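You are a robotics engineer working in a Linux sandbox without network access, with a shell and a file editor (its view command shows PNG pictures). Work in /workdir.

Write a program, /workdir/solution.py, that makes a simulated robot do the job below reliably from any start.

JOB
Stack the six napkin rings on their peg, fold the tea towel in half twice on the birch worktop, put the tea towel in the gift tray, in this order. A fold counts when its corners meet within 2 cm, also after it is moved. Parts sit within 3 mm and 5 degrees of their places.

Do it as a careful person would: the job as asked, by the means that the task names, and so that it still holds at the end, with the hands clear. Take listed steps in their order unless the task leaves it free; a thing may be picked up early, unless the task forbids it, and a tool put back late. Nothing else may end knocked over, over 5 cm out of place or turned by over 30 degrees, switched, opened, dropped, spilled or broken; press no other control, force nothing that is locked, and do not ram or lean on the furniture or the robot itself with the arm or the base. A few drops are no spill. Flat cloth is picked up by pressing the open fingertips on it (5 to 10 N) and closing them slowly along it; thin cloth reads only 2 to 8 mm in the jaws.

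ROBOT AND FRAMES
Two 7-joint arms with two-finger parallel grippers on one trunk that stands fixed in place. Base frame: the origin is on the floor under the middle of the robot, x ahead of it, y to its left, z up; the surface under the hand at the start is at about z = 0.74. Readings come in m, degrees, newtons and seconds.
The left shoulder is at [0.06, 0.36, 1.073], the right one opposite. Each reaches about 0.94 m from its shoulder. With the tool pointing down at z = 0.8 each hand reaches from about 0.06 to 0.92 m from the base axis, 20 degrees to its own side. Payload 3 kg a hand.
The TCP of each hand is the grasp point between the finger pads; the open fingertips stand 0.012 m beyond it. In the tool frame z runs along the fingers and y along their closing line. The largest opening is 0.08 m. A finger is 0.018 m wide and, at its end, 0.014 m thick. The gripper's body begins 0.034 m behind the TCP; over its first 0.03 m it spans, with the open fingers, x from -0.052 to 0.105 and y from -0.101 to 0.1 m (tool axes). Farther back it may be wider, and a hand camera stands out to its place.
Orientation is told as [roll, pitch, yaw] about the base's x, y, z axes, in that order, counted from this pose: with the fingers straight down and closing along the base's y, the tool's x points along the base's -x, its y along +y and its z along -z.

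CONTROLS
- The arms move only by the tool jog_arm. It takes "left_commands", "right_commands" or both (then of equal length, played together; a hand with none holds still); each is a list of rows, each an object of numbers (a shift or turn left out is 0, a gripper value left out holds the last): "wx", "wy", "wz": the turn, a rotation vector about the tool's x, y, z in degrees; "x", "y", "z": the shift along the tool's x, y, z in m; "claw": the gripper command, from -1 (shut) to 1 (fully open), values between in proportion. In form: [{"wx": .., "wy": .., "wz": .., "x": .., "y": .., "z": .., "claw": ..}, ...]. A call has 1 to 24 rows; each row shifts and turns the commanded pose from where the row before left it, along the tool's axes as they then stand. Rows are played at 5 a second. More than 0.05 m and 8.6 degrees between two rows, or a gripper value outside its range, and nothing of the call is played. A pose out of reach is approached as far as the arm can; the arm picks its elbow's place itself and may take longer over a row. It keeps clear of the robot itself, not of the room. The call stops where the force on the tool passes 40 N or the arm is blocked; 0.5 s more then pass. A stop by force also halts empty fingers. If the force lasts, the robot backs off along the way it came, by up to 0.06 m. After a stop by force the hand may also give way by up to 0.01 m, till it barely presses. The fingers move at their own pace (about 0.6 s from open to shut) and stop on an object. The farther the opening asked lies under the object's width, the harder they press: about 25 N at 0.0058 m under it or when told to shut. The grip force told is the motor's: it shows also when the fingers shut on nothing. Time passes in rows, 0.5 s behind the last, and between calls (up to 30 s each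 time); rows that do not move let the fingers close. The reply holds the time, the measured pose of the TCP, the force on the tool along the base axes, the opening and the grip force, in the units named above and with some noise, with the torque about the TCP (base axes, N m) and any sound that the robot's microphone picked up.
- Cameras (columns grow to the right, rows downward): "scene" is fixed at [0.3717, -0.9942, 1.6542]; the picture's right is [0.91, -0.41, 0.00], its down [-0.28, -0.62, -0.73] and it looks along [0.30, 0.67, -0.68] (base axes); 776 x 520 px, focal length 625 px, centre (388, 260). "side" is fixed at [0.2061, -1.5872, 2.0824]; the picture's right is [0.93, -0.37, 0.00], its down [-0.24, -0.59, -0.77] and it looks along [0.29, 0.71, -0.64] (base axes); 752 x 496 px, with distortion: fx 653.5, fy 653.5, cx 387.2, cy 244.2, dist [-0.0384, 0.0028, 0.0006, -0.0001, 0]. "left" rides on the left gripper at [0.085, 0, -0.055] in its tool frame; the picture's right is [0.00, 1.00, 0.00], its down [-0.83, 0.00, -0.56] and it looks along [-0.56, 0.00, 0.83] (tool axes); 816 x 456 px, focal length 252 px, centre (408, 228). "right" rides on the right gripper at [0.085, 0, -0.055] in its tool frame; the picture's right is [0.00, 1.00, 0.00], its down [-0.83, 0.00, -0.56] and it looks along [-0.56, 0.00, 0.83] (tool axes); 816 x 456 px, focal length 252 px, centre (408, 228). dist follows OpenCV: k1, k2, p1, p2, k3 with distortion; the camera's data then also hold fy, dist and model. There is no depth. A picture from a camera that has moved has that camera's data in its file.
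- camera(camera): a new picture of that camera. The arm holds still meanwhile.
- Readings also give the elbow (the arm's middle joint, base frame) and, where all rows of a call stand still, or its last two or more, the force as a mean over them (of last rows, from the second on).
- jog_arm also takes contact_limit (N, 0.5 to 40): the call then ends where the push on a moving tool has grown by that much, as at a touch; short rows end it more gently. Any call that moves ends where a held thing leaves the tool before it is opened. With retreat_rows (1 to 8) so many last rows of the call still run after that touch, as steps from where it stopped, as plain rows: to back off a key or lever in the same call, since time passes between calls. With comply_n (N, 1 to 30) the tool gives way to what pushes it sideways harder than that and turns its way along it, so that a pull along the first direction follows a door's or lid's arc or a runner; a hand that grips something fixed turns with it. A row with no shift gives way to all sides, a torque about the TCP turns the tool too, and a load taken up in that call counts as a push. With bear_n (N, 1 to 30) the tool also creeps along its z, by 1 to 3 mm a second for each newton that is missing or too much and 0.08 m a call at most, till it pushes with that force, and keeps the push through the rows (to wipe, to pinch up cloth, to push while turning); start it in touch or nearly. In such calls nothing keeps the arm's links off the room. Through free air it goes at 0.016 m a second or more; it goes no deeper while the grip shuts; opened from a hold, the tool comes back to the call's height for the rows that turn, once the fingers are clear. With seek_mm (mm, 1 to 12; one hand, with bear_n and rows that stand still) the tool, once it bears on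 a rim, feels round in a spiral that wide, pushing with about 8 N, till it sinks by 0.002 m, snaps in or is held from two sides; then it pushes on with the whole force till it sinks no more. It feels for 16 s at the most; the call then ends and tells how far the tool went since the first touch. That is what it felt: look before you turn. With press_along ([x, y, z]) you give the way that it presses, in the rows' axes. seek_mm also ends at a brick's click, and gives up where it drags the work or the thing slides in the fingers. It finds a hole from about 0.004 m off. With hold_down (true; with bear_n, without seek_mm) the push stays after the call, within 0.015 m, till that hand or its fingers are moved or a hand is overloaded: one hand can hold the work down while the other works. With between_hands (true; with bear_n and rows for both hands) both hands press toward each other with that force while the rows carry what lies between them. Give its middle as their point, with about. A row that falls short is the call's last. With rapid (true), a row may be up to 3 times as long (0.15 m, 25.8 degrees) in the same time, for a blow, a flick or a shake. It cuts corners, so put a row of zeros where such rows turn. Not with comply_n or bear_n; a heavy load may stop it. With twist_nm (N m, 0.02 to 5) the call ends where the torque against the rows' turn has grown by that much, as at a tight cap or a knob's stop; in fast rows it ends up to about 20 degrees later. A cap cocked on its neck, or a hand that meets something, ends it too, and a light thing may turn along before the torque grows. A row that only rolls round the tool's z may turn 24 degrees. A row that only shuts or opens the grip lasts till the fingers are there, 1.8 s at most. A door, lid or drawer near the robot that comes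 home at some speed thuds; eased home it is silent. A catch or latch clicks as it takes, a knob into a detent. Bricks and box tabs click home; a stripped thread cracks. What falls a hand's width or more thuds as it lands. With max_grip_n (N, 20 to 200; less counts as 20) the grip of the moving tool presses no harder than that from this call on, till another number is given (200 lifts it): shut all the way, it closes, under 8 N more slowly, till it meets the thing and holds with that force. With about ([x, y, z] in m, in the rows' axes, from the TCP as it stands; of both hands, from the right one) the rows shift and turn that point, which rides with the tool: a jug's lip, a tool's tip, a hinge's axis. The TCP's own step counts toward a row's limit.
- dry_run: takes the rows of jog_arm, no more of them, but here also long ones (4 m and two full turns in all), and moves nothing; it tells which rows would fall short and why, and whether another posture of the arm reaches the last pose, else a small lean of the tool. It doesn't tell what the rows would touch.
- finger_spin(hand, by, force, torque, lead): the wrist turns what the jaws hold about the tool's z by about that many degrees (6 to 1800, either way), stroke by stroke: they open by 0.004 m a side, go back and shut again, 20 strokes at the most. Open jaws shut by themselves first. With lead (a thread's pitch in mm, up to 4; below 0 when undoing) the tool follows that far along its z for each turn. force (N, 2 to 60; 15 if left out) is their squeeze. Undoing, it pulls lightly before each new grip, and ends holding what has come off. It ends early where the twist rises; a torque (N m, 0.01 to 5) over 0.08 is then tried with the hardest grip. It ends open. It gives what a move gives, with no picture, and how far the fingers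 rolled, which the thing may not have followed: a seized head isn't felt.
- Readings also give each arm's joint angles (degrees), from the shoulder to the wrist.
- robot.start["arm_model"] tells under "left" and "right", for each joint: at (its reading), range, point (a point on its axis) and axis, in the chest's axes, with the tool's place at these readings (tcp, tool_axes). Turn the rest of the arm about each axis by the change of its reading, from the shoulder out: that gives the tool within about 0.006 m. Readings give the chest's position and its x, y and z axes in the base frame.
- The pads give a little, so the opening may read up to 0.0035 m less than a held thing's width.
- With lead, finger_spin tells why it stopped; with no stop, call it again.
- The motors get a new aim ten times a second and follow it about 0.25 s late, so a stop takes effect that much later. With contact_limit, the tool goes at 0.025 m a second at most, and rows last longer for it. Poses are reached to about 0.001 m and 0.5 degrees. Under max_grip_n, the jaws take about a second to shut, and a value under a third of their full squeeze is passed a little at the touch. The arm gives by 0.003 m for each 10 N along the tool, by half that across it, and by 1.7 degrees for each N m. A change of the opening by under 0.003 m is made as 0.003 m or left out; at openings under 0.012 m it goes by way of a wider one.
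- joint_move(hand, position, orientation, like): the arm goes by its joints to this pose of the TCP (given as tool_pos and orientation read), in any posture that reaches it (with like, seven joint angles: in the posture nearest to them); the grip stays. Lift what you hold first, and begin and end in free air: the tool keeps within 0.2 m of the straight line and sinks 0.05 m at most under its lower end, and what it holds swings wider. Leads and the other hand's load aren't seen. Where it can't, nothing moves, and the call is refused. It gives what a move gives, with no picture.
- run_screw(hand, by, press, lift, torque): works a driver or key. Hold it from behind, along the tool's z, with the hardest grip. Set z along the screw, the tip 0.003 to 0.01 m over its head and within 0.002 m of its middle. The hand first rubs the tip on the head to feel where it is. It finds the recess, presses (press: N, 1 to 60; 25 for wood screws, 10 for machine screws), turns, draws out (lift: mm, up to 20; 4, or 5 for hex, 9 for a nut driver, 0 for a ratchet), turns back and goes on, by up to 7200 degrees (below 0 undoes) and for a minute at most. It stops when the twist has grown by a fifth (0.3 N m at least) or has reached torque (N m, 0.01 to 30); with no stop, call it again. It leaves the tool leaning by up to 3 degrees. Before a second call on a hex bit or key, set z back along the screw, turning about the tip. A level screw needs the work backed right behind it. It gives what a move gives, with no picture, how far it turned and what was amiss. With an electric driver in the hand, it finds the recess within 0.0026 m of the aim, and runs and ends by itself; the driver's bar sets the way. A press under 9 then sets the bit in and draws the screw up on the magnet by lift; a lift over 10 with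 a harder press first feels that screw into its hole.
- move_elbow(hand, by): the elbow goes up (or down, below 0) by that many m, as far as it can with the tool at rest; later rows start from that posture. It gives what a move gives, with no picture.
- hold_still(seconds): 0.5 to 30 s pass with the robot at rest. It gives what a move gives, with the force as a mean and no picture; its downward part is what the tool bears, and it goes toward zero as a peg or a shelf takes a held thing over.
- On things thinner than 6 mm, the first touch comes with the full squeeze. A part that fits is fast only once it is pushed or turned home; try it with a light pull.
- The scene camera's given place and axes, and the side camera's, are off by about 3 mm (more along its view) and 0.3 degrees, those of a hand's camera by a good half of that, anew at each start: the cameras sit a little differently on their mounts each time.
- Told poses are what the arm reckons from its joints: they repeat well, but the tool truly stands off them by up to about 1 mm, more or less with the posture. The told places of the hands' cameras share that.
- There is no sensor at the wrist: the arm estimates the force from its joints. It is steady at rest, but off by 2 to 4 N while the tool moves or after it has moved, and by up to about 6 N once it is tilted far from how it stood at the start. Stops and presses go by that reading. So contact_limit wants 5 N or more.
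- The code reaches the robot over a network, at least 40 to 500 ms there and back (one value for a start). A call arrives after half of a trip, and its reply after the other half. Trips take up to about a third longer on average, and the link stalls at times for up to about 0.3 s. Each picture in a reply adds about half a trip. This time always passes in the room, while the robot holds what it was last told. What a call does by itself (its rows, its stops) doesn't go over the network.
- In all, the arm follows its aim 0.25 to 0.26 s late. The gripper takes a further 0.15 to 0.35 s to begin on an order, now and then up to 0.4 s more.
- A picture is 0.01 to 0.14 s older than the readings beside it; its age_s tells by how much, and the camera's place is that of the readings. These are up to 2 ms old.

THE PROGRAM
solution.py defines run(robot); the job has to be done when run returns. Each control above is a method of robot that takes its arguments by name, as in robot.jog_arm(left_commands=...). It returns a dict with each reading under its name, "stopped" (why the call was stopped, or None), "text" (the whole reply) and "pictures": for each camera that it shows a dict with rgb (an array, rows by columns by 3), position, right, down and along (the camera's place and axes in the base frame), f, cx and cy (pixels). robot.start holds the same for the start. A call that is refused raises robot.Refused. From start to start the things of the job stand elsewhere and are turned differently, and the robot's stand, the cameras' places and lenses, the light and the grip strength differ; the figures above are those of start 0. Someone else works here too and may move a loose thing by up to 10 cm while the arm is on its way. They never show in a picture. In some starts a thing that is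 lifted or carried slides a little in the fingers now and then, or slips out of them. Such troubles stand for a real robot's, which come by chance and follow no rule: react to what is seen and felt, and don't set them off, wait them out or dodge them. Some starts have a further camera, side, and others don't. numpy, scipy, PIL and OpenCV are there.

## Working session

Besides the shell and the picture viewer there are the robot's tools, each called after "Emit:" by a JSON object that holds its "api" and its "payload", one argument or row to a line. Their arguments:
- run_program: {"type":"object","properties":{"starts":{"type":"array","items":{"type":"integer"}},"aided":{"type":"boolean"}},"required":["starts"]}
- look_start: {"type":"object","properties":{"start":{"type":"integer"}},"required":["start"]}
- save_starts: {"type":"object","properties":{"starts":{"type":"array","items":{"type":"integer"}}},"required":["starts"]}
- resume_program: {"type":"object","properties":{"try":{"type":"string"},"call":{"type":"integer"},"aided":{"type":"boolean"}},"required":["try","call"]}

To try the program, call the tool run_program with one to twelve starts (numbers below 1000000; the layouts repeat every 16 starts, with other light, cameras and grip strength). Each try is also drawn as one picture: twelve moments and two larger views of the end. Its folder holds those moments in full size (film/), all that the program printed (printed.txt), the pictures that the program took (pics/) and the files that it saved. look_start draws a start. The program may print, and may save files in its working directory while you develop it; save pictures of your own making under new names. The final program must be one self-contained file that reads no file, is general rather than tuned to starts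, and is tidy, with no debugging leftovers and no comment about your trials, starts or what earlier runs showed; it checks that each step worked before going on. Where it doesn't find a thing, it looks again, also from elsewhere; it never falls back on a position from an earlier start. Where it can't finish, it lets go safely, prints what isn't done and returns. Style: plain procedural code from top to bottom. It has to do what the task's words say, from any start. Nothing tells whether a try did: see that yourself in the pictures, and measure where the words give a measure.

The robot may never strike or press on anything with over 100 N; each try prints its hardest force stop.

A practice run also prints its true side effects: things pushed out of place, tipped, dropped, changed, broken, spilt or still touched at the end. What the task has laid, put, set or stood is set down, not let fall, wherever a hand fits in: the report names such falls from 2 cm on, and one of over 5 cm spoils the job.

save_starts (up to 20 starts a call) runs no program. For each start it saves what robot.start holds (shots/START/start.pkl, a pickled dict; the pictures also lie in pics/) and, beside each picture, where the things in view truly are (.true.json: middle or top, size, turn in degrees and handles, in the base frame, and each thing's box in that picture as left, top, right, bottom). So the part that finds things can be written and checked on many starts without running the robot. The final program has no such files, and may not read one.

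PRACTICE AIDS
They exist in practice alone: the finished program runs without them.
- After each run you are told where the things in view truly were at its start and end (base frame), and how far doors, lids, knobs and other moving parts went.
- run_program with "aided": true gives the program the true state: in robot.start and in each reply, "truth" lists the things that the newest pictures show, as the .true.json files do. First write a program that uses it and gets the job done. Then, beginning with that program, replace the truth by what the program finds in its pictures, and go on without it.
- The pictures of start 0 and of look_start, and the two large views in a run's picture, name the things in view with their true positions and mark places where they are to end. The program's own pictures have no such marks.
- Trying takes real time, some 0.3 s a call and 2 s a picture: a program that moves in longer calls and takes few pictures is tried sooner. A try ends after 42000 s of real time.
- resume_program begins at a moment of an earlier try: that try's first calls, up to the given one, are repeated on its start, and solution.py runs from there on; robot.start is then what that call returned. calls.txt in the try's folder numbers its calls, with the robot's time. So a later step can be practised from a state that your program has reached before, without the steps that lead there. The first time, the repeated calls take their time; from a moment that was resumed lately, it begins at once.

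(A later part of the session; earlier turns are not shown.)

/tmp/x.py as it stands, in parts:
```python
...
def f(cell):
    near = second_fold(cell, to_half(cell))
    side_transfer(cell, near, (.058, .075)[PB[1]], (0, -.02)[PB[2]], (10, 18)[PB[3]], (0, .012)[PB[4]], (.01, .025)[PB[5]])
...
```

Emit:
{"api": "run_program", "payload": {
  "starts": [1242,1258,1274,1290,1306,1322,1338,1354,1370,1386,1402,1418],
  "aided": true
}}

```text
start 1242: the program ran to its end; ended at 229 s after 112 calls; force stops 0; side effects: none; picture: runs/051_start1242/film.png
truly, at the start (base frame, m): napkin ring middle [0.302, 0.423, 0.758], turned 164.0 degrees; napkin ring middle [0.28, 0.531, 0.754], turned 173.0 degrees; napkin ring middle [0.397, 0.393, 0.758], turned -40.0 degrees; napkin ring middle [0.404, 0.497, 0.758], turned -60.0 degrees; napkin ring middle [0.469, 0.359, 0.754], turned -175.0 degrees; napkin ring middle [0.483, 0.531, 0.758], turned 170.0 degrees; tea towel middle [0.664, 0.173, 0.741], its own corners [[0.82, 0.418, 0.741], [0.484, 0.395, 0.752], [0.512, -0.063, 0.741], [0.845, -0.041, 0.747]], 100% lying open; birch worktop top [0.648, 0.09, 0.74], turned -90.0 degrees; gift tray top [0.5, -0.344, 0.744], turned -96.0 degrees; wooden peg middle [0.57, 0.455, 0.818], turned -90.0 degrees; ring board middle [0.453, 0.455, 0.744], turned -90.0 degrees
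truly, at the end (base frame, m): napkin ring middle [0.302, 0.423, 0.758], turned 164.0 degrees; napkin ring middle [0.28, 0.531, 0.754], turned 173.0 degrees; napkin ring middle [0.397, 0.393, 0.758], turned -40.0 degrees; napkin ring middle [0.404, 0.497, 0.758], turned -60.0 degrees; napkin ring middle [0.469, 0.359, 0.754], turned -174.0 degrees; napkin ring middle [0.483, 0.531, 0.758], turned 170.0 degrees; tea towel middle [0.539, 0.016, 0.748], its own corners [[0.466, 0.117, 0.741], [0.455, 0.08, 0.746], [0.459, 0.118, 0.744], [0.458, 0.111, 0.742]], 22% lying open; birch worktop top [0.648, 0.09, 0.74], turned -90.0 degrees; gift tray top [0.5, -0.344, 0.744], turned -96.0 degrees; wooden peg middle [0.57, 0.455, 0.818], turned -90.0 degrees; ring board middle [0.453, 0.455, 0.744], turned -90.0 degrees

start 1258: the program ran to its end; ended at 239 s after 110 calls; force stops 0; side effects: none; picture: runs/051_start1258/film.png
truly, at the start (base frame, m): napkin ring middle [0.302, 0.423, 0.758], turned 164.0 degrees; napkin ring middle [0.28, 0.53, 0.754], turned 173.0 degrees; napkin ring middle [0.397, 0.393, 0.758], turned -40.0 degrees; napkin ring middle [0.404, 0.497, 0.758], turned -60.0 degrees; napkin ring middle [0.469, 0.359, 0.754], turned -175.0 degrees; napkin ring middle [0.483, 0.531, 0.758], turned 170.0 degrees; tea towel middle [0.664, 0.173, 0.741], its own corners [[0.82, 0.418, 0.741], [0.485, 0.395, 0.752], [0.512, -0.063, 0.741], [0.845, -0.042, 0.747]], 100% lying open; birch worktop top [0.648, 0.09, 0.74], turned -90.0 degrees; gift tray top [0.5, -0.345, 0.744], turned -96.0 degrees; ring board middle [0.453, 0.455, 0.744], turned -90.0 degrees; wooden peg middle [0.57, 0.455, 0.818], turned -90.0 degrees
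truly, at the end (base frame, m): napkin ring middle [0.302, 0.423, 0.758], turned 164.0 degrees; napkin ring middle [0.28, 0.53, 0.754], turned 173.0 degrees; napkin ring middle [0.397, 0.393, 0.758], turned -40.0 degrees; napkin ring middle [0.404, 0.497, 0.758], turned -60.0 degrees; napkin ring middle [0.469, 0.359, 0.754], turned -174.0 degrees; napkin ring middle [0.483, 0.531, 0.758], turned 170.0 degrees; tea towel middle [0.504, -0.325, 0.754], its own corners [[0.454, -0.22, 0.745], [0.454, -0.219, 0.763], [0.446, -0.218, 0.749], [0.447, -0.218, 0.747]], 23% lying open; birch worktop top [0.648, 0.09, 0.74], turned -90.0 degrees; gift tray top [0.5, -0.345, 0.744], turned -96.0 degrees; gift tray middle [0.5, -0.345, 0.752], turned -96.0 degrees; wooden peg middle [0.57, 0.455, 0.818], turned -90.0 degrees; ring board middle [0.453, 0.455, 0.744], turned -90.0 degrees
truly, parts that move: pink box inner wall turns from 90 (shut) to 0 (open) degrees: 0 at the start, 0 to 0 on the way, 0 at the end; pink box wall top turns from 90 (shut) to 0 (open) degrees: -0 at the start, -0 to -0 on the way, -0 at the end; pink box front wall turns from 90 (shut) to 0 (open) degrees: -0 at the start, -0 to -0 on the way, -0 at the end

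start 1274: the program ran to its end; ended at 214 s after 112 calls; force stops 0; side effects: none; picture: runs/051_start1274/film.png
truly, at the start (base frame, m): napkin ring middle [0.302, 0.423, 0.758], turned 164.0 degrees; napkin ring middle [0.28, 0.53, 0.754], turned 173.0 degrees; napkin ring middle [0.397, 0.393, 0.758], turned -40.0 degrees; napkin ring middle [0.404, 0.497, 0.758], turned -60.0 degrees; napkin ring middle [0.469, 0.359, 0.754], turned -175.0 degrees; napkin ring middle [0.483, 0.531, 0.758], turned 170.0 degrees; tea towel middle [0.664, 0.173, 0.741], its own corners [[0.82, 0.418, 0.741], [0.485, 0.395, 0.752], [0.512, -0.063, 0.741], [0.845, -0.042, 0.747]], 100% lying open; birch worktop top [0.648, 0.09, 0.74], turned -90.0 degrees; gift tray top [0.5, -0.345, 0.744], turned -96.0 degrees; wooden peg middle [0.57, 0.455, 0.818], turned -90.0 degrees; ring board middle [0.453, 0.455, 0.744], turned -90.0 degrees; card leaflet middle [0.942, 0.09, 0.873], turned -90.0 degrees
truly, at the end (base frame, m): napkin ring middle [0.302, 0.423, 0.758], turned 164.0 degrees; napkin ring middle [0.28, 0.53, 0.754], turned 173.0 degrees; napkin ring middle [0.397, 0.393, 0.758], turned -40.0 degrees; napkin ring middle [0.404, 0.497, 0.758], turned -60.0 degrees; napkin ring middle [0.469, 0.359, 0.754], turned -174.0 degrees; napkin ring middle [0.483, 0.531, 0.758], turned 170.0 degrees; tea towel middle [0.501, -0.344, 0.749], its own corners [[0.438, -0.229, 0.745], [0.435, -0.238, 0.75], [0.431, -0.224, 0.748], [0.429, -0.227, 0.747]], 26% lying open; birch worktop top [0.648, 0.09, 0.74], turned -90.0 degrees; gift tray top [0.5, -0.345, 0.744], turned -96.0 degrees; gift tray middle [0.5, -0.345, 0.752], turned -96.0 degrees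; wooden peg middle [0.57, 0.455, 0.818], turned -90.0 degrees; ring board middle [0.453, 0.455, 0.744], turned -90.0 degrees
truly, parts that move: pink box inner wall turns from 90 (shut) to 0 (open) degrees: 0 at the start, 0 to 0 on the way, 0 at the end; pink box right front ear turns from 90 (shut) to 0 (open) degrees: -0 at the start, -0 to -0 on the way, -0 at the end; pink box wall top turns from 90 (shut) to 0 (open) degrees: -0 at the start, -0 to -0 on the way, -0 at the end

start 1290: the program ran to its end; ended at 217 s after 112 calls; force stops 0; side effects: none; picture: runs/051_start1290/film.png
truly, at the start (base frame, m): napkin ring middle [0.302, 0.423, 0.758], turned 164.0 degrees; napkin ring middle [0.28, 0.531, 0.754], turned 173.0 degrees; napkin ring middle [0.397, 0.393, 0.758], turned -40.0 degrees; napkin ring middle [0.404, 0.497, 0.758], turned -60.0 degrees; napkin ring middle [0.469, 0.359, 0.754], turned -175.0 degrees; napkin ring middle [0.483, 0.531, 0.758], turned 170.0 degrees; tea towel middle [0.664, 0.173, 0.741], its own corners [[0.82, 0.418, 0.741], [0.484, 0.395, 0.752], [0.512, -0.063, 0.741], [0.845, -0.041, 0.747]], 100% lying open; birch worktop top [0.648, 0.09, 0.74], turned -90.0 degrees; gift tray top [0.5, -0.344, 0.744], turned -96.0 degrees; wooden peg middle [0.57, 0.455, 0.818], turned -90.0 degrees; ring board middle [0.453, 0.455, 0.744], turned -90.0 degrees
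truly, at the end (base frame, m): napkin ring middle [0.302, 0.423, 0.758], turned 164.0 degrees; napkin ring middle [0.28, 0.531, 0.754], turned 173.0 degrees; napkin ring middle [0.397, 0.393, 0.758], turned -40.0 degrees; napkin ring middle [0.404, 0.497, 0.758], turned -60.0 degrees; napkin ring middle [0.469, 0.359, 0.754], turned -174.0 degrees; napkin ring middle [0.483, 0.531, 0.758], turned 170.0 degrees; tea towel middle [0.534, 0.006, 0.745], its own corners [[0.472, 0.126, 0.741], [0.475, 0.125, 0.746], [0.465, 0.123, 0.744], [0.462, 0.123, 0.743]], 26% lying open; birch worktop top [0.648, 0.09, 0.74], turned -90.0 degrees; gift tray top [0.5, -0.344, 0.744], turned -96.0 degrees; wooden peg middle [0.57, 0.455, 0.818], turned -90.0 degrees; ring board middle [0.453, 0.455, 0.744], turned -90.0 degrees

start 1306: the program ran to its end; ended at 230 s after 124 calls; force stops 0; side effects: none; picture: runs/051_start1306/film.png
truly, at the start (base frame, m): napkin ring middle [0.302, 0.423, 0.758], turned 164.0 degrees; napkin ring middle [0.28, 0.531, 0.754], turned 173.0 degrees; napkin ring middle [0.397, 0.393, 0.758], turned -40.0 degrees; napkin ring middle [0.404, 0.497, 0.758], turned -60.0 degrees; napkin ring middle [0.469, 0.359, 0.754], turned -175.0 degrees; napkin ring middle [0.483, 0.531, 0.758], turned 170.0 degrees; tea towel middle [0.664, 0.173, 0.741], its own corners [[0.82, 0.418, 0.741], [0.484, 0.395, 0.752], [0.512, -0.063, 0.741], [0.845, -0.041, 0.747]], 100% lying open; birch worktop top [0.648, 0.09, 0.74], turned -90.0 degrees; gift tray top [0.5, -0.344, 0.744], turned -96.0 degrees; wooden peg middle [0.57, 0.455, 0.818], turned -90.0 degrees; ring board middle [0.453, 0.455, 0.744], turned -90.0 degrees
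truly, at the end (base frame, m): napkin ring middle [0.302, 0.423, 0.758], turned 164.0 degrees; napkin ring middle [0.28, 0.531, 0.754], turned 173.0 degrees; napkin ring middle [0.397, 0.393, 0.758], turned -40.0 degrees; napkin ring middle [0.404, 0.497, 0.758], turned -60.0 degrees; napkin ring middle [0.469, 0.359, 0.754], turned -174.0 degrees; napkin ring middle [0.483, 0.531, 0.758], turned 170.0 degrees; tea towel middle [0.535, -0.045, 0.749], its own corners [[0.468, 0.067, 0.741], [0.473, 0.059, 0.746], [0.464, 0.065, 0.744], [0.461, 0.066, 0.743]], 23% lying open; birch worktop top [0.648, 0.09, 0.74], turned -90.0 degrees; gift tray top [0.5, -0.344, 0.744], turned -96.0 degrees; wooden peg middle [0.57, 0.455, 0.818], turned -90.0 degrees; ring board middle [0.453, 0.455, 0.744], turned -90.0 degrees; gift tray middle [0.5, -0.344, 0.752], turned -96.0 degrees

start 1322: the program ran to its end; ended at 234 s after 111 calls; force stops 0; side effects: none; picture: runs/051_start1322/film.png
truly, at the start (base frame, m): napkin ring middle [0.302, 0.423, 0.758], turned 164.0 degrees; napkin ring middle [0.28, 0.531, 0.754], turned 173.0 degrees; napkin ring middle [0.397, 0.393, 0.758], turned -40.0 degrees; napkin ring middle [0.404, 0.497, 0.758], turned -60.0 degrees; napkin ring middle [0.469, 0.359, 0.754], turned -175.0 degrees; napkin ring middle [0.483, 0.531, 0.758], turned 170.0 degrees; tea towel middle [0.664, 0.173, 0.741], its own corners [[0.82, 0.418, 0.741], [0.484, 0.395, 0.752], [0.512, -0.063, 0.741], [0.845, -0.041, 0.747]], 100% lying open; birch worktop top [0.648, 0.09, 0.74], turned -90.0 degrees; gift tray top [0.5, -0.344, 0.744], turned -96.0 degrees; wooden peg middle [0.57, 0.455, 0.818], turned -90.0 degrees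; ring board middle [0.453, 0.455, 0.744], turned -90.0 degrees
truly, at the end (base frame, m): napkin ring middle [0.302, 0.423, 0.758], turned 164.0 degrees; napkin ring middle [0.28, 0.531, 0.754], turned 173.0 degrees; napkin ring middle [0.397, 0.393, 0.758], turned -40.0 degrees; napkin ring middle [0.404, 0.497, 0.758], turned -60.0 degrees; napkin ring middle [0.469, 0.359, 0.754], turned -174.0 degrees; napkin ring middle [0.483, 0.531, 0.758], turned 170.0 degrees; tea towel middle [0.492, -0.335, 0.75], its own corners [[0.413, -0.228, 0.745], [0.413, -0.231, 0.75], [0.403, -0.236, 0.748], [0.402, -0.233, 0.746]], 25% lying open; birch worktop top [0.648, 0.09, 0.74], turned -90.0 degrees; gift tray top [0.5, -0.344, 0.744], turned -96.0 degrees; gift tray middle [0.5, -0.344, 0.752], turned -96.0 degrees; wooden peg middle [0.57, 0.455, 0.818], turned -90.0 degrees; ring board middle [0.453, 0.455, 0.744], turned -90.0 degrees
truly, parts that move: pink box inner wall turns from 90 (shut) to 0 (open) degrees: 0 at the start, 0 to 0 on the way, 0 at the end; pink box right front ear turns from 90 (shut) to 0 (open) degrees: -0 at the start, -0 to -0 on the way, -0 at the end; pink box wall top turns from 90 (shut) to 0 (open) degrees: -0 at the start, -0 to -0 on the way, -0 at the end

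start 1338: the program ran to its end; ended at 211 s after 112 calls; force stops 0; side effects: none; picture: runs/051_start1338/film.png
truly, at the start (base frame, m): napkin ring middle [0.302, 0.423, 0.758], turned 164.0 degrees; napkin ring middle [0.28, 0.53, 0.754], turned 173.0 degrees; napkin ring middle [0.397, 0.393, 0.758], turned -40.0 degrees; napkin ring middle [0.404, 0.497, 0.758], turned -60.0 degrees; napkin ring middle [0.469, 0.359, 0.754], turned -175.0 degrees; napkin ring middle [0.483, 0.531, 0.758], turned 170.0 degrees; tea towel middle [0.664, 0.173, 0.741], its own corners [[0.82, 0.418, 0.741], [0.485, 0.395, 0.752], [0.512, -0.063, 0.741], [0.845, -0.042, 0.747]], 100% lying open; birch worktop top [0.648, 0.09, 0.74], turned -90.0 degrees; gift tray top [0.5, -0.345, 0.744], turned -96.0 degrees; ring board middle [0.453, 0.455, 0.744], turned -90.0 degrees; wooden peg middle [0.57, 0.455, 0.818], turned -90.0 degrees
truly, at the end (base frame, m): napkin ring middle [0.302, 0.423, 0.758], turned 164.0 degrees; napkin ring middle [0.28, 0.53, 0.754], turned 173.0 degrees; napkin ring middle [0.397, 0.393, 0.758], turned -40.0 degrees; napkin ring middle [0.404, 0.497, 0.758], turned -60.0 degrees; napkin ring middle [0.469, 0.359, 0.754], turned -174.0 degrees; napkin ring middle [0.483, 0.531, 0.758], turned 170.0 degrees; tea towel middle [0.503, -0.337, 0.75], its own corners [[0.448, -0.226, 0.745], [0.446, -0.218, 0.748], [0.437, -0.217, 0.745], [0.433, -0.229, 0.747]], 26% lying open; birch worktop top [0.648, 0.09, 0.74], turned -90.0 degrees; gift tray top [0.5, -0.345, 0.744], turned -96.0 degrees; gift tray middle [0.5, -0.345, 0.752], turned -96.0 degrees; wooden peg middle [0.57, 0.455, 0.818], turned -90.0 degrees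; ring board middle [0.453, 0.455, 0.744], turned -90.0 degrees
truly, parts that move: pink box inner wall turns from 90 (shut) to 0 (open) degrees: 0 at the start, 0 to 0 on the way, 0 at the end; pink box wall top turns from 90 (shut) to 0 (open) degrees: -0 at the start, -0 to -0 on the way, -0 at the end; pink box right front ear turns from 90 (shut) to 0 (open) degrees: -0 at the start, -0 to -0 on the way, -0 at the end

start 1354: the program ran to its end; ended at 226 s after 112 calls; force stops 0; side effects: none; picture: runs/051_start1354/film.png
truly, at the start (base frame, m): napkin ring middle [0.302, 0.423, 0.758], turned 164.0 degrees; napkin ring middle [0.28, 0.531, 0.754], turned 173.0 degrees; napkin ring middle [0.397, 0.393, 0.758], turned -40.0 degrees; napkin ring middle [0.404, 0.497, 0.758], turned -60.0 degrees; napkin ring middle [0.469, 0.359, 0.754], turned -175.0 degrees; napkin ring middle [0.483, 0.531, 0.758], turned 170.0 degrees; tea towel middle [0.664, 0.173, 0.741], its own corners [[0.82, 0.418, 0.741], [0.484, 0.395, 0.752], [0.512, -0.063, 0.741], [0.845, -0.041, 0.747]], 100% lying open; birch worktop top [0.648, 0.09, 0.74], turned -90.0 degrees; gift tray top [0.5, -0.344, 0.744], turned -96.0 degrees; wooden peg middle [0.57, 0.455, 0.818], turned -90.0 degrees; ring board middle [0.453, 0.455, 0.744], turned -90.0 degrees
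truly, at the end (base frame, m): napkin ring middle [0.302, 0.423, 0.758], turned 164.0 degrees; napkin ring middle [0.28, 0.531, 0.754], turned 173.0 degrees; napkin ring middle [0.397, 0.393, 0.758], turned -40.0 degrees; napkin ring middle [0.404, 0.497, 0.758], turned -60.0 degrees; napkin ring middle [0.469, 0.359, 0.754], turned -174.0 degrees; napkin ring middle [0.483, 0.531, 0.758], turned 170.0 degrees; tea towel middle [0.498, -0.36, 0.753], its own corners [[0.421, -0.263, 0.745], [0.428, -0.242, 0.745], [0.411, -0.261, 0.746], [0.41, -0.274, 0.746]], 25% lying open; birch worktop top [0.648, 0.09, 0.74], turned -90.0 degrees; gift tray top [0.5, -0.344, 0.744], turned -96.0 degrees; gift tray middle [0.5, -0.344, 0.752], turned -96.0 degrees; wooden peg middle [0.57, 0.455, 0.818], turned -90.0 degrees; ring board middle [0.453, 0.455, 0.744], turned -90.0 degrees
truly, parts that move: pink box inner wall turns from 90 (shut) to 0 (open) degrees: 0 at the start, 0 to 0 on the way, 0 at the end; pink box wall top turns from 90 (shut) to 0 (open) degrees: -0 at the start, -0 to -0 on the way, -0 at the end; pink box right front ear turns from 90 (shut) to 0 (open) degrees: -0 at the start, -0 to -0 on the way, -0 at the end

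start 1370: the program ran to its end; ended at 238 s after 113 calls; force stops 0; side effects: none; picture: runs/051_start1370/film.png
truly, at the start (base frame, m): napkin ring middle [0.302, 0.423, 0.758], turned 164.0 degrees; napkin ring middle [0.28, 0.53, 0.754], turned 173.0 degrees; napkin ring middle [0.397, 0.393, 0.758], turned -40.0 degrees; napkin ring middle [0.404, 0.497, 0.758], turned -60.0 degrees; napkin ring middle [0.469, 0.359, 0.754], turned -175.0 degrees; napkin ring middle [0.483, 0.531, 0.758], turned 170.0 degrees; tea towel middle [0.664, 0.173, 0.741], its own corners [[0.82, 0.418, 0.741], [0.485, 0.395, 0.752], [0.512, -0.063, 0.741], [0.845, -0.042, 0.747]], 100% lying open; birch worktop top [0.648, 0.09, 0.74], turned -90.0 degrees; gift tray top [0.5, -0.345, 0.744], turned -96.0 degrees; wooden peg middle [0.57, 0.455, 0.818], turned -90.0 degrees; ring board middle [0.453, 0.455, 0.744], turned -90.0 degrees
truly, at the end (base frame, m): napkin ring middle [0.302, 0.423, 0.758], turned 164.0 degrees; napkin ring middle [0.28, 0.53, 0.754], turned 173.0 degrees; napkin ring middle [0.397, 0.393, 0.758], turned -40.0 degrees; napkin ring middle [0.404, 0.497, 0.758], turned -60.0 degrees; napkin ring middle [0.469, 0.359, 0.754], turned -174.0 degrees; napkin ring middle [0.483, 0.531, 0.758], turned 170.0 degrees; tea towel middle [0.495, -0.359, 0.752], its own corners [[0.435, -0.254, 0.745], [0.438, -0.252, 0.75], [0.429, -0.248, 0.747], [0.425, -0.257, 0.746]], 23% lying open; birch worktop top [0.648, 0.09, 0.74], turned -90.0 degrees; gift tray top [0.5, -0.345, 0.744], turned -96.0 degrees; gift tray middle [0.5, -0.345, 0.752], turned -96.0 degrees; wooden peg middle [0.57, 0.455, 0.818], turned -90.0 degrees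; ring board middle [0.453, 0.455, 0.744], turned -90.0 degrees
truly, parts that move: pink box inner wall turns from 90 (shut) to 0 (open) degrees: 0 at the start, 0 to 0 on the way, 0 at the end; pink box right front ear turns from 90 (shut) to 0 (open) degrees: -0 at the start, -0 to -0 on the way, -0 at the end; pink box wall top turns from 90 (shut) to 0 (open) degrees: -0 at the start, -0 to -0 on the way, -0 at the end

start 1386: the program ran to its end; ended at 253 s after 112 calls; force stops 0; side effects: none; picture: runs/051_start1386/film.png
truly, at the start (base frame, m): napkin ring middle [0.302, 0.423, 0.758], turned 164.0 degrees; napkin ring middle [0.28, 0.531, 0.754], turned 173.0 degrees; napkin ring middle [0.397, 0.393, 0.758], turned -40.0 degrees; napkin ring middle [0.404, 0.497, 0.758], turned -60.0 degrees; napkin ring middle [0.469, 0.359, 0.754], turned -175.0 degrees; napkin ring middle [0.483, 0.531, 0.758], turned 170.0 degrees; tea towel middle [0.664, 0.173, 0.741], its own corners [[0.82, 0.418, 0.741], [0.484, 0.395, 0.752], [0.512, -0.063, 0.741], [0.845, -0.041, 0.747]], 100% lying open; birch worktop top [0.648, 0.09, 0.74], turned -90.0 degrees; gift tray top [0.5, -0.344, 0.744], turned -96.0 degrees; wooden peg middle [0.57, 0.455, 0.818], turned -90.0 degrees; ring board middle [0.453, 0.455, 0.744], turned -90.0 degrees
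truly, at the end (base frame, m): napkin ring middle [0.302, 0.423, 0.758], turned 164.0 degrees; napkin ring middle [0.28, 0.531, 0.754], turned 173.0 degrees; napkin ring middle [0.397, 0.393, 0.758], turned -40.0 degrees; napkin ring middle [0.404, 0.497, 0.758], turned -60.0 degrees; napkin ring middle [0.469, 0.359, 0.754], turned -174.0 degrees; napkin ring middle [0.483, 0.531, 0.758], turned 170.0 degrees; tea towel middle [0.492, -0.335, 0.753], its own corners [[0.414, -0.237, 0.745], [0.422, -0.231, 0.75], [0.407, -0.241, 0.748], [0.404, -0.239, 0.747]], 23% lying open; birch worktop top [0.648, 0.09, 0.74], turned -90.0 degrees; gift tray top [0.5, -0.344, 0.744], turned -96.0 degrees; gift tray middle [0.5, -0.344, 0.752], turned -96.0 degrees; wooden peg middle [0.57, 0.455, 0.818], turned -90.0 degrees; ring board middle [0.453, 0.455, 0.744], turned -90.0 degrees
truly, parts that move: pink box inner wall turns from 90 (shut) to 0 (open) degrees: 0 at the start, 0 to 0 on the way, 0 at the end; pink box right front ear turns from 90 (shut) to 0 (open) degrees: -0 at the start, -0 to -0 on the way, -0 at the end; pink box wall top turns from 90 (shut) to 0 (open) degrees: -0 at the start, -0 to -0 on the way, -0 at the end

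start 1402: the program ran to its end; ended at 214 s after 113 calls; force stops 0; side effects: none; picture: runs/051_start1402/film.png
truly, at the start (base frame, m): napkin ring middle [0.302, 0.423, 0.758], turned 164.0 degrees; napkin ring middle [0.28, 0.531, 0.754], turned 173.0 degrees; napkin ring middle [0.397, 0.393, 0.758], turned -40.0 degrees; napkin ring middle [0.404, 0.497, 0.758], turned -60.0 degrees; napkin ring middle [0.469, 0.359, 0.754], turned -175.0 degrees; napkin ring middle [0.483, 0.531, 0.758], turned 170.0 degrees; tea towel middle [0.664, 0.173, 0.741], its own corners [[0.82, 0.418, 0.741], [0.484, 0.395, 0.752], [0.512, -0.063, 0.741], [0.845, -0.041, 0.747]], 100% lying open; birch worktop top [0.648, 0.09, 0.74], turned -90.0 degrees; gift tray top [0.5, -0.344, 0.744], turned -96.0 degrees; wooden peg middle [0.57, 0.455, 0.818], turned -90.0 degrees; ring board middle [0.453, 0.455, 0.744], turned -90.0 degrees
truly, at the end (base frame, m): napkin ring middle [0.302, 0.423, 0.758], turned 164.0 degrees; napkin ring middle [0.28, 0.531, 0.754], turned 173.0 degrees; napkin ring middle [0.397, 0.393, 0.758], turned -40.0 degrees; napkin ring middle [0.404, 0.497, 0.758], turned -60.0 degrees; napkin ring middle [0.469, 0.359, 0.754], turned -174.0 degrees; napkin ring middle [0.483, 0.531, 0.758], turned 170.0 degrees; tea towel middle [0.537, 0.015, 0.744], its own corners [[0.48, 0.133, 0.741], [0.477, 0.133, 0.746], [0.47, 0.138, 0.744], [0.469, 0.132, 0.742]], 27% lying open; birch worktop top [0.648, 0.09, 0.74], turned -90.0 degrees; gift tray top [0.5, -0.344, 0.744], turned -96.0 degrees; wooden peg middle [0.57, 0.455, 0.818], turned -90.0 degrees; ring board middle [0.453, 0.455, 0.744], turned -90.0 degrees

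start 1418: the program ran to its end; ended at 248 s after 112 calls; force stops 0; side effects: none; picture: runs/051_start1418/film.png
truly, at the start (base frame, m): napkin ring middle [0.302, 0.423, 0.758], turned 164.0 degrees; napkin ring middle [0.28, 0.53, 0.754], turned 173.0 degrees; napkin ring middle [0.397, 0.393, 0.758], turned -40.0 degrees; napkin ring middle [0.404, 0.497, 0.758], turned -60.0 degrees; napkin ring middle [0.469, 0.359, 0.754], turned -175.0 degrees; napkin ring middle [0.483, 0.531, 0.758], turned 170.0 degrees; tea towel middle [0.664, 0.173, 0.741], its own corners [[0.82, 0.418, 0.741], [0.485, 0.395, 0.752], [0.512, -0.063, 0.741], [0.845, -0.042, 0.747]], 100% lying open; birch worktop top [0.648, 0.09, 0.74], turned -90.0 degrees; gift tray top [0.5, -0.345, 0.744], turned -96.0 degrees; wooden peg middle [0.57, 0.455, 0.818], turned -90.0 degrees; ring board middle [0.453, 0.455, 0.744], turned -90.0 degrees
truly, at the end (base frame, m): napkin ring middle [0.302, 0.423, 0.758], turned 164.0 degrees; napkin ring middle [0.28, 0.53, 0.754], turned 173.0 degrees; napkin ring middle [0.397, 0.393, 0.758], turned -40.0 degrees; napkin ring middle [0.404, 0.497, 0.758], turned -60.0 degrees; napkin ring middle [0.469, 0.359, 0.754], turned -174.0 degrees; napkin ring middle [0.483, 0.531, 0.758], turned 170.0 degrees; tea towel middle [0.5, -0.338, 0.749], its own corners [[0.429, -0.226, 0.745], [0.431, -0.228, 0.75], [0.422, -0.225, 0.748], [0.423, -0.227, 0.746]], 26% lying open; birch worktop top [0.648, 0.09, 0.74], turned -90.0 degrees; gift tray top [0.5, -0.345, 0.744], turned -96.0 degrees; gift tray middle [0.5, -0.345, 0.752], turned -96.0 degrees; wooden peg middle [0.57, 0.455, 0.818], turned -90.0 degrees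; ring board middle [0.453, 0.455, 0.744], turned -90.0 degrees
truly, parts that move: pink box inner wall turns from 90 (shut) to 0 (open) degrees: 0 at the start, 0 to 0 on the way, 0 at the end; pink box wall top turns from 90 (shut) to 0 (open) degrees: -0 at the start, -0 to -0 on the way, -0 at the end; pink box right front ear turns from 90 (shut) to 0 (open) degrees: -0 at the start, -0 to -0 on the way, -0 at the end
```

```bash
cd /workdir; for d in runs/051_*; do echo == ${d##*_start} $(grep -m1 CFG $d/dbg.txt | grep -oE "'(lean2|offr|hr)': [-0-9.]+" | tr -d "'" | tr '\n' ' '); grep -E "CFG 0|REL (free|gripped|in|smoothed|end)|STOP|\] W |Error|GiveUp" $d/dbg.txt | sed -E 's/^\[[0-9]+ t=[0-9]+\] +//; s/,//g; s/REL //; s/ top.*//; s/long //; s/side //; s/STOP jog_arm .*hand\):/STOP/' | cut -c1-60 | tr '\n' '|'; echo; done
```

```text
== 1242 lean2: 0.0 offr: 0.003 hr: 0.022
free [-4 -6 4 5] [3 4 0 -6] max 15|CFG 0.075 0 18 0.012 0.025|W 13.9|gripped [-4 -6 5 4] [3 4 0 -6] max 15|STOP the held thing left the tool; the commanded pose is now|W 12.0|in [-2 -8 5 6] [16 -35 12 7] max 51|smoothed [-5 2 2 2] [11 -28 12 5] max 40|end [-5 2 2 2] [11 -27 11 4] max 39|
== 1258 lean2: -50.0 offr: -0.001 hr: 0.03
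free [-5 -4 5 5] [1 0 -2 0] max 11|CFG 0.075 -0.02 10 0.012 0.025|W 12.2|gripped [-5 -6 5 5] [5 -6 -3 4] max 15|W 12.2|in [-4 -5 5 3] [11 -12 -4 6] max 24|smoothed [-6 -2 5 3] [8 -10 -3 5] max 19|end [-4 -4 4 3] [-1 0 0 0] max 18|
== 1274 lean2: 0.0 offr: 0.003 hr: 0.03
free [-7 -4 6 6] [-2 2 0 -1] max 13|CFG 0.058 -0.02 18 0 0.025|STOP the held thing left the tool; the commanded pose is now|W 6.7|gripped [-7 -3 5 6] [2 -6 3 2] max 13|W 6.4|in [-5 -4 3 5] [5 -10 4 1] max 15|smoothed [-5 -3 3 5] [2 -8 5 2] max 15|end [-5 -3 3 4] [1 -8 5 2] max 15|
== 1290 lean2: -50.0 offr: -0.001 hr: 0.03
free [-4 -5 5 5] [2 0 -2 1] max 11|CFG 0.075 0 18 0.012 0.01|W 15.4|gripped [-4 -6 4 6] [2 -2 -1 1] max 12|STOP the held thing left the tool; the commanded pose is now|W 11.2|in [-5 -5 5 5] [6 -7 -2 2] max 14|smoothed [-4 -6 4 6] [2 1 -1 -1] max 12|end [-3 -6 3 6] [2 1 -2 -2] max 13|
== 1306 lean2: -50.0 offr: -0.001 hr: 0.022
free [-1 -5 2 5] [1 -1 0 0] max 10|CFG 0.058 -0.02 10 0.012 0.025|W 15.3|gripped [-1 -6 2 5] [2 -3 1 0] max 12|STOP the held thing left the tool; the commanded pose is now|W 12.1|in [-1 -8 2 6] [2 -3 1 0] max 15|smoothed [-1 -7 3 6] [3 -4 0 1] max 14|end [-1 -7 3 6] [3 -5 0 1] max 14|
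== 1322 lean2: -50.0 offr: -0.001 hr: 0.03
free [-5 -5 5 5] [3 1 -3 -1] max 12|CFG 0.058 0 18 0 0.025|W 6.1|gripped [-5 -4 4 5] [4 -2 -4 1] max 12|W 5.8|in [-5 -5 5 5] [6 1 -6 0] max 15|smoothed [-4 -6 4 6] [4 2 -4 -2] max 13|end [-5 -5 4 6] [5 2 -4 -2] max 13|
== 1338 lean2: 0.0 offr: 0.003 hr: 0.03
free [-7 -4 5 6] [-6 7 7 -9] max 19|CFG 0.058 0 10 0.012 0.01|W 12.1|gripped [-6 -5 4 7] [-6 7 8 -8] max 20|W 11.3|in [-7 -4 4 8] [-3 3 6 -7] max 16|smoothed [-7 -4 4 7] [-4 7 6 -8] max 19|end [-7 -5 5 7] [-3 5 5 -7] max 17|
== 1354 lean2: 0.0 offr: 0.003 hr: 0.022
STOP the held thing left the tool; the commanded pose is now|free [-6 -6 4 6] [-4 8 6 -9] max 21|CFG 0.075 0 10 0 0.025|STOP the held thing left the tool; the commanded pose is now|W 8.7|gripped [-5 -6 5 6] [1 -1 6 -7] max 14|W 7.8|in [-6 -3 4 5] [5 -2 5 -8] max 16|smoothed [-5 -4 5 5] [0 11 0 -12] max 25|end [-4 -9 6 6] [-3 19 -2 -15] max 37|
== 1370 lean2: 0.0 offr: 0.003 hr: 0.03
free [-6 -5 5 6] [0 3 2 -6] max 15|CFG 0.075 -0.02 10 0 0.01|W 6.9|gripped [-6 -6 6 6] [1 -1 4 -4] max 13|W 5.6|in [-3 -8 4 6] [4 -4 5 -4] max 15|smoothed [-4 -5 3 5] [2 -4 6 -3] max 13|end [-3 -6 3 6] [-1 1 4 -5] max 14|
== 1386 lean2: -50.0 offr: -0.001 hr: 0.022
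free [-4 -5 4 5] [1 0 -2 1] max 10|CFG 0.075 -0.02 18 0 0.01|STOP the held thing left the tool; the commanded pose is now|W 6.0|gripped [-4 -5 4 5] [4 -3 -4 3] max 13|W 5.7|in [-4 -5 4 5] [8 -3 -7 3] max 17|smoothed [-2 -8 4 6] [2 5 -5 -2] max 16|end [-2 -10 4 7] [0 7 -4 -3] max 20|
== 1402 lean2: 0.0 offr: 0.003 hr: 0.022
free [-6 -4 5 6] [-1 3 2 -5] max 13|CFG 0.058 -0.02 18 0.012 0.01|STOP the held thing left the tool; the commanded pose is now|W 14.1|gripped [-6 -5 5 6] [0 1 2 -4] max 12|STOP the held thing left the tool; the commanded pose is now|W 5.7|in [-6 -4 4 5] [1 -3 4 -3] max 12|smoothed [-6 -3 4 5] [0 -1 4 -3] max 11|end [-6 -3 4 5] [0 -1 4 -3] max 12|
== 1418 lean2: -50.0 offr: -0.001 hr: 0.022
free [-4 -4 6 4] [0 1 1 -1] max 10|CFG 0.058 0 10 0 0.01|STOP the held thing left the tool; the commanded pose is now|W 5.6|gripped [-4 -6 5 4] [1 -2 2 0] max 12|W 5.6|in [-2 -5 4 3] [1 -2 1 0] max 9|smoothed [-3 -5 4 3] [1 -1 1 -1] max 9|end [-3 -5 4 3] [1 -1 1 -1] max 10|
```

```bash
cd /workdir; grep -H "IN " runs/051_start{1418,1322,1338,1274}/dbg.txt | grep -v before | sed -E 's/.*start([0-9]+)[^ ]* t=[0-9]+\]/\1/' | cut -c1-100; python3 - <<'E'
import glob
from PIL import Image
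ims=[]
for s in (1418,1322,1338,1274):
    fs=sorted(glob.glob('/workdir/runs/051_start%d/pics/*.png'%s),key=lambda f:int(f.split('/')[-1].split('_')[0]))
    ims+= [Image.open(f).crop((200,100,616,430)) for f in fs[-4:-1]]+[Image.open(fs[-1]).crop((260,40,560,278)).resize((416,330),Image.LANCZOS)]
M=Image.new('RGB',(416*4,330*4))
for i,m in enumerate(ims): M.paste(m,(i%4*416,i//4*330))
M.resize((1400,1110),Image.LANCZOS).save('/workdir/view/a.png')
E
```

```text
1418 IN in y [40, 38, 40, 39] z [5, 10, 8, 6] tray [500, -345] -96.0
1418 IN smoothed y [108, 106, 107, 105] z [5, 10, 8, 6] tray [500, -345] -96.0
1418 IN end y [111, 109, 111, 109] z [5, 10, 8, 6] tray [500, -345] -96.0
1322 IN in y [36, 31, 25, 30] z [5, 10, 8, 7] tray [500, -344] -96.0
1322 IN smoothed y [97, 94, 88, 91] z [5, 10, 8, 6] tray [500, -344] -96.0
1322 IN end y [106, 103, 97, 100] z [5, 10, 8, 6] tray [500, -344] -96.0
1338 IN in y [51, 57, 60, 47] z [5, 9, 6, 6] tray [500, -345] -96.0
1338 IN smoothed y [108, 119, 118, 103] z [5, 8, 6, 6] tray [500, -345] -96.0
1338 IN end y [113, 121, 121, 108] z [5, 8, 5, 7] tray [500, -345] -96.0
1274 IN in y [39, 25, 38, 36] z [5, 10, 8, 6] tray [500, -345] -96.0
1274 IN smoothed y [104, 94, 107, 104] z [5, 10, 8, 7] tray [500, -345] -96.0
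1274 IN end y [109, 100, 113, 110] z [5, 10, 8, 7] tray [500, -345] -96.0
```

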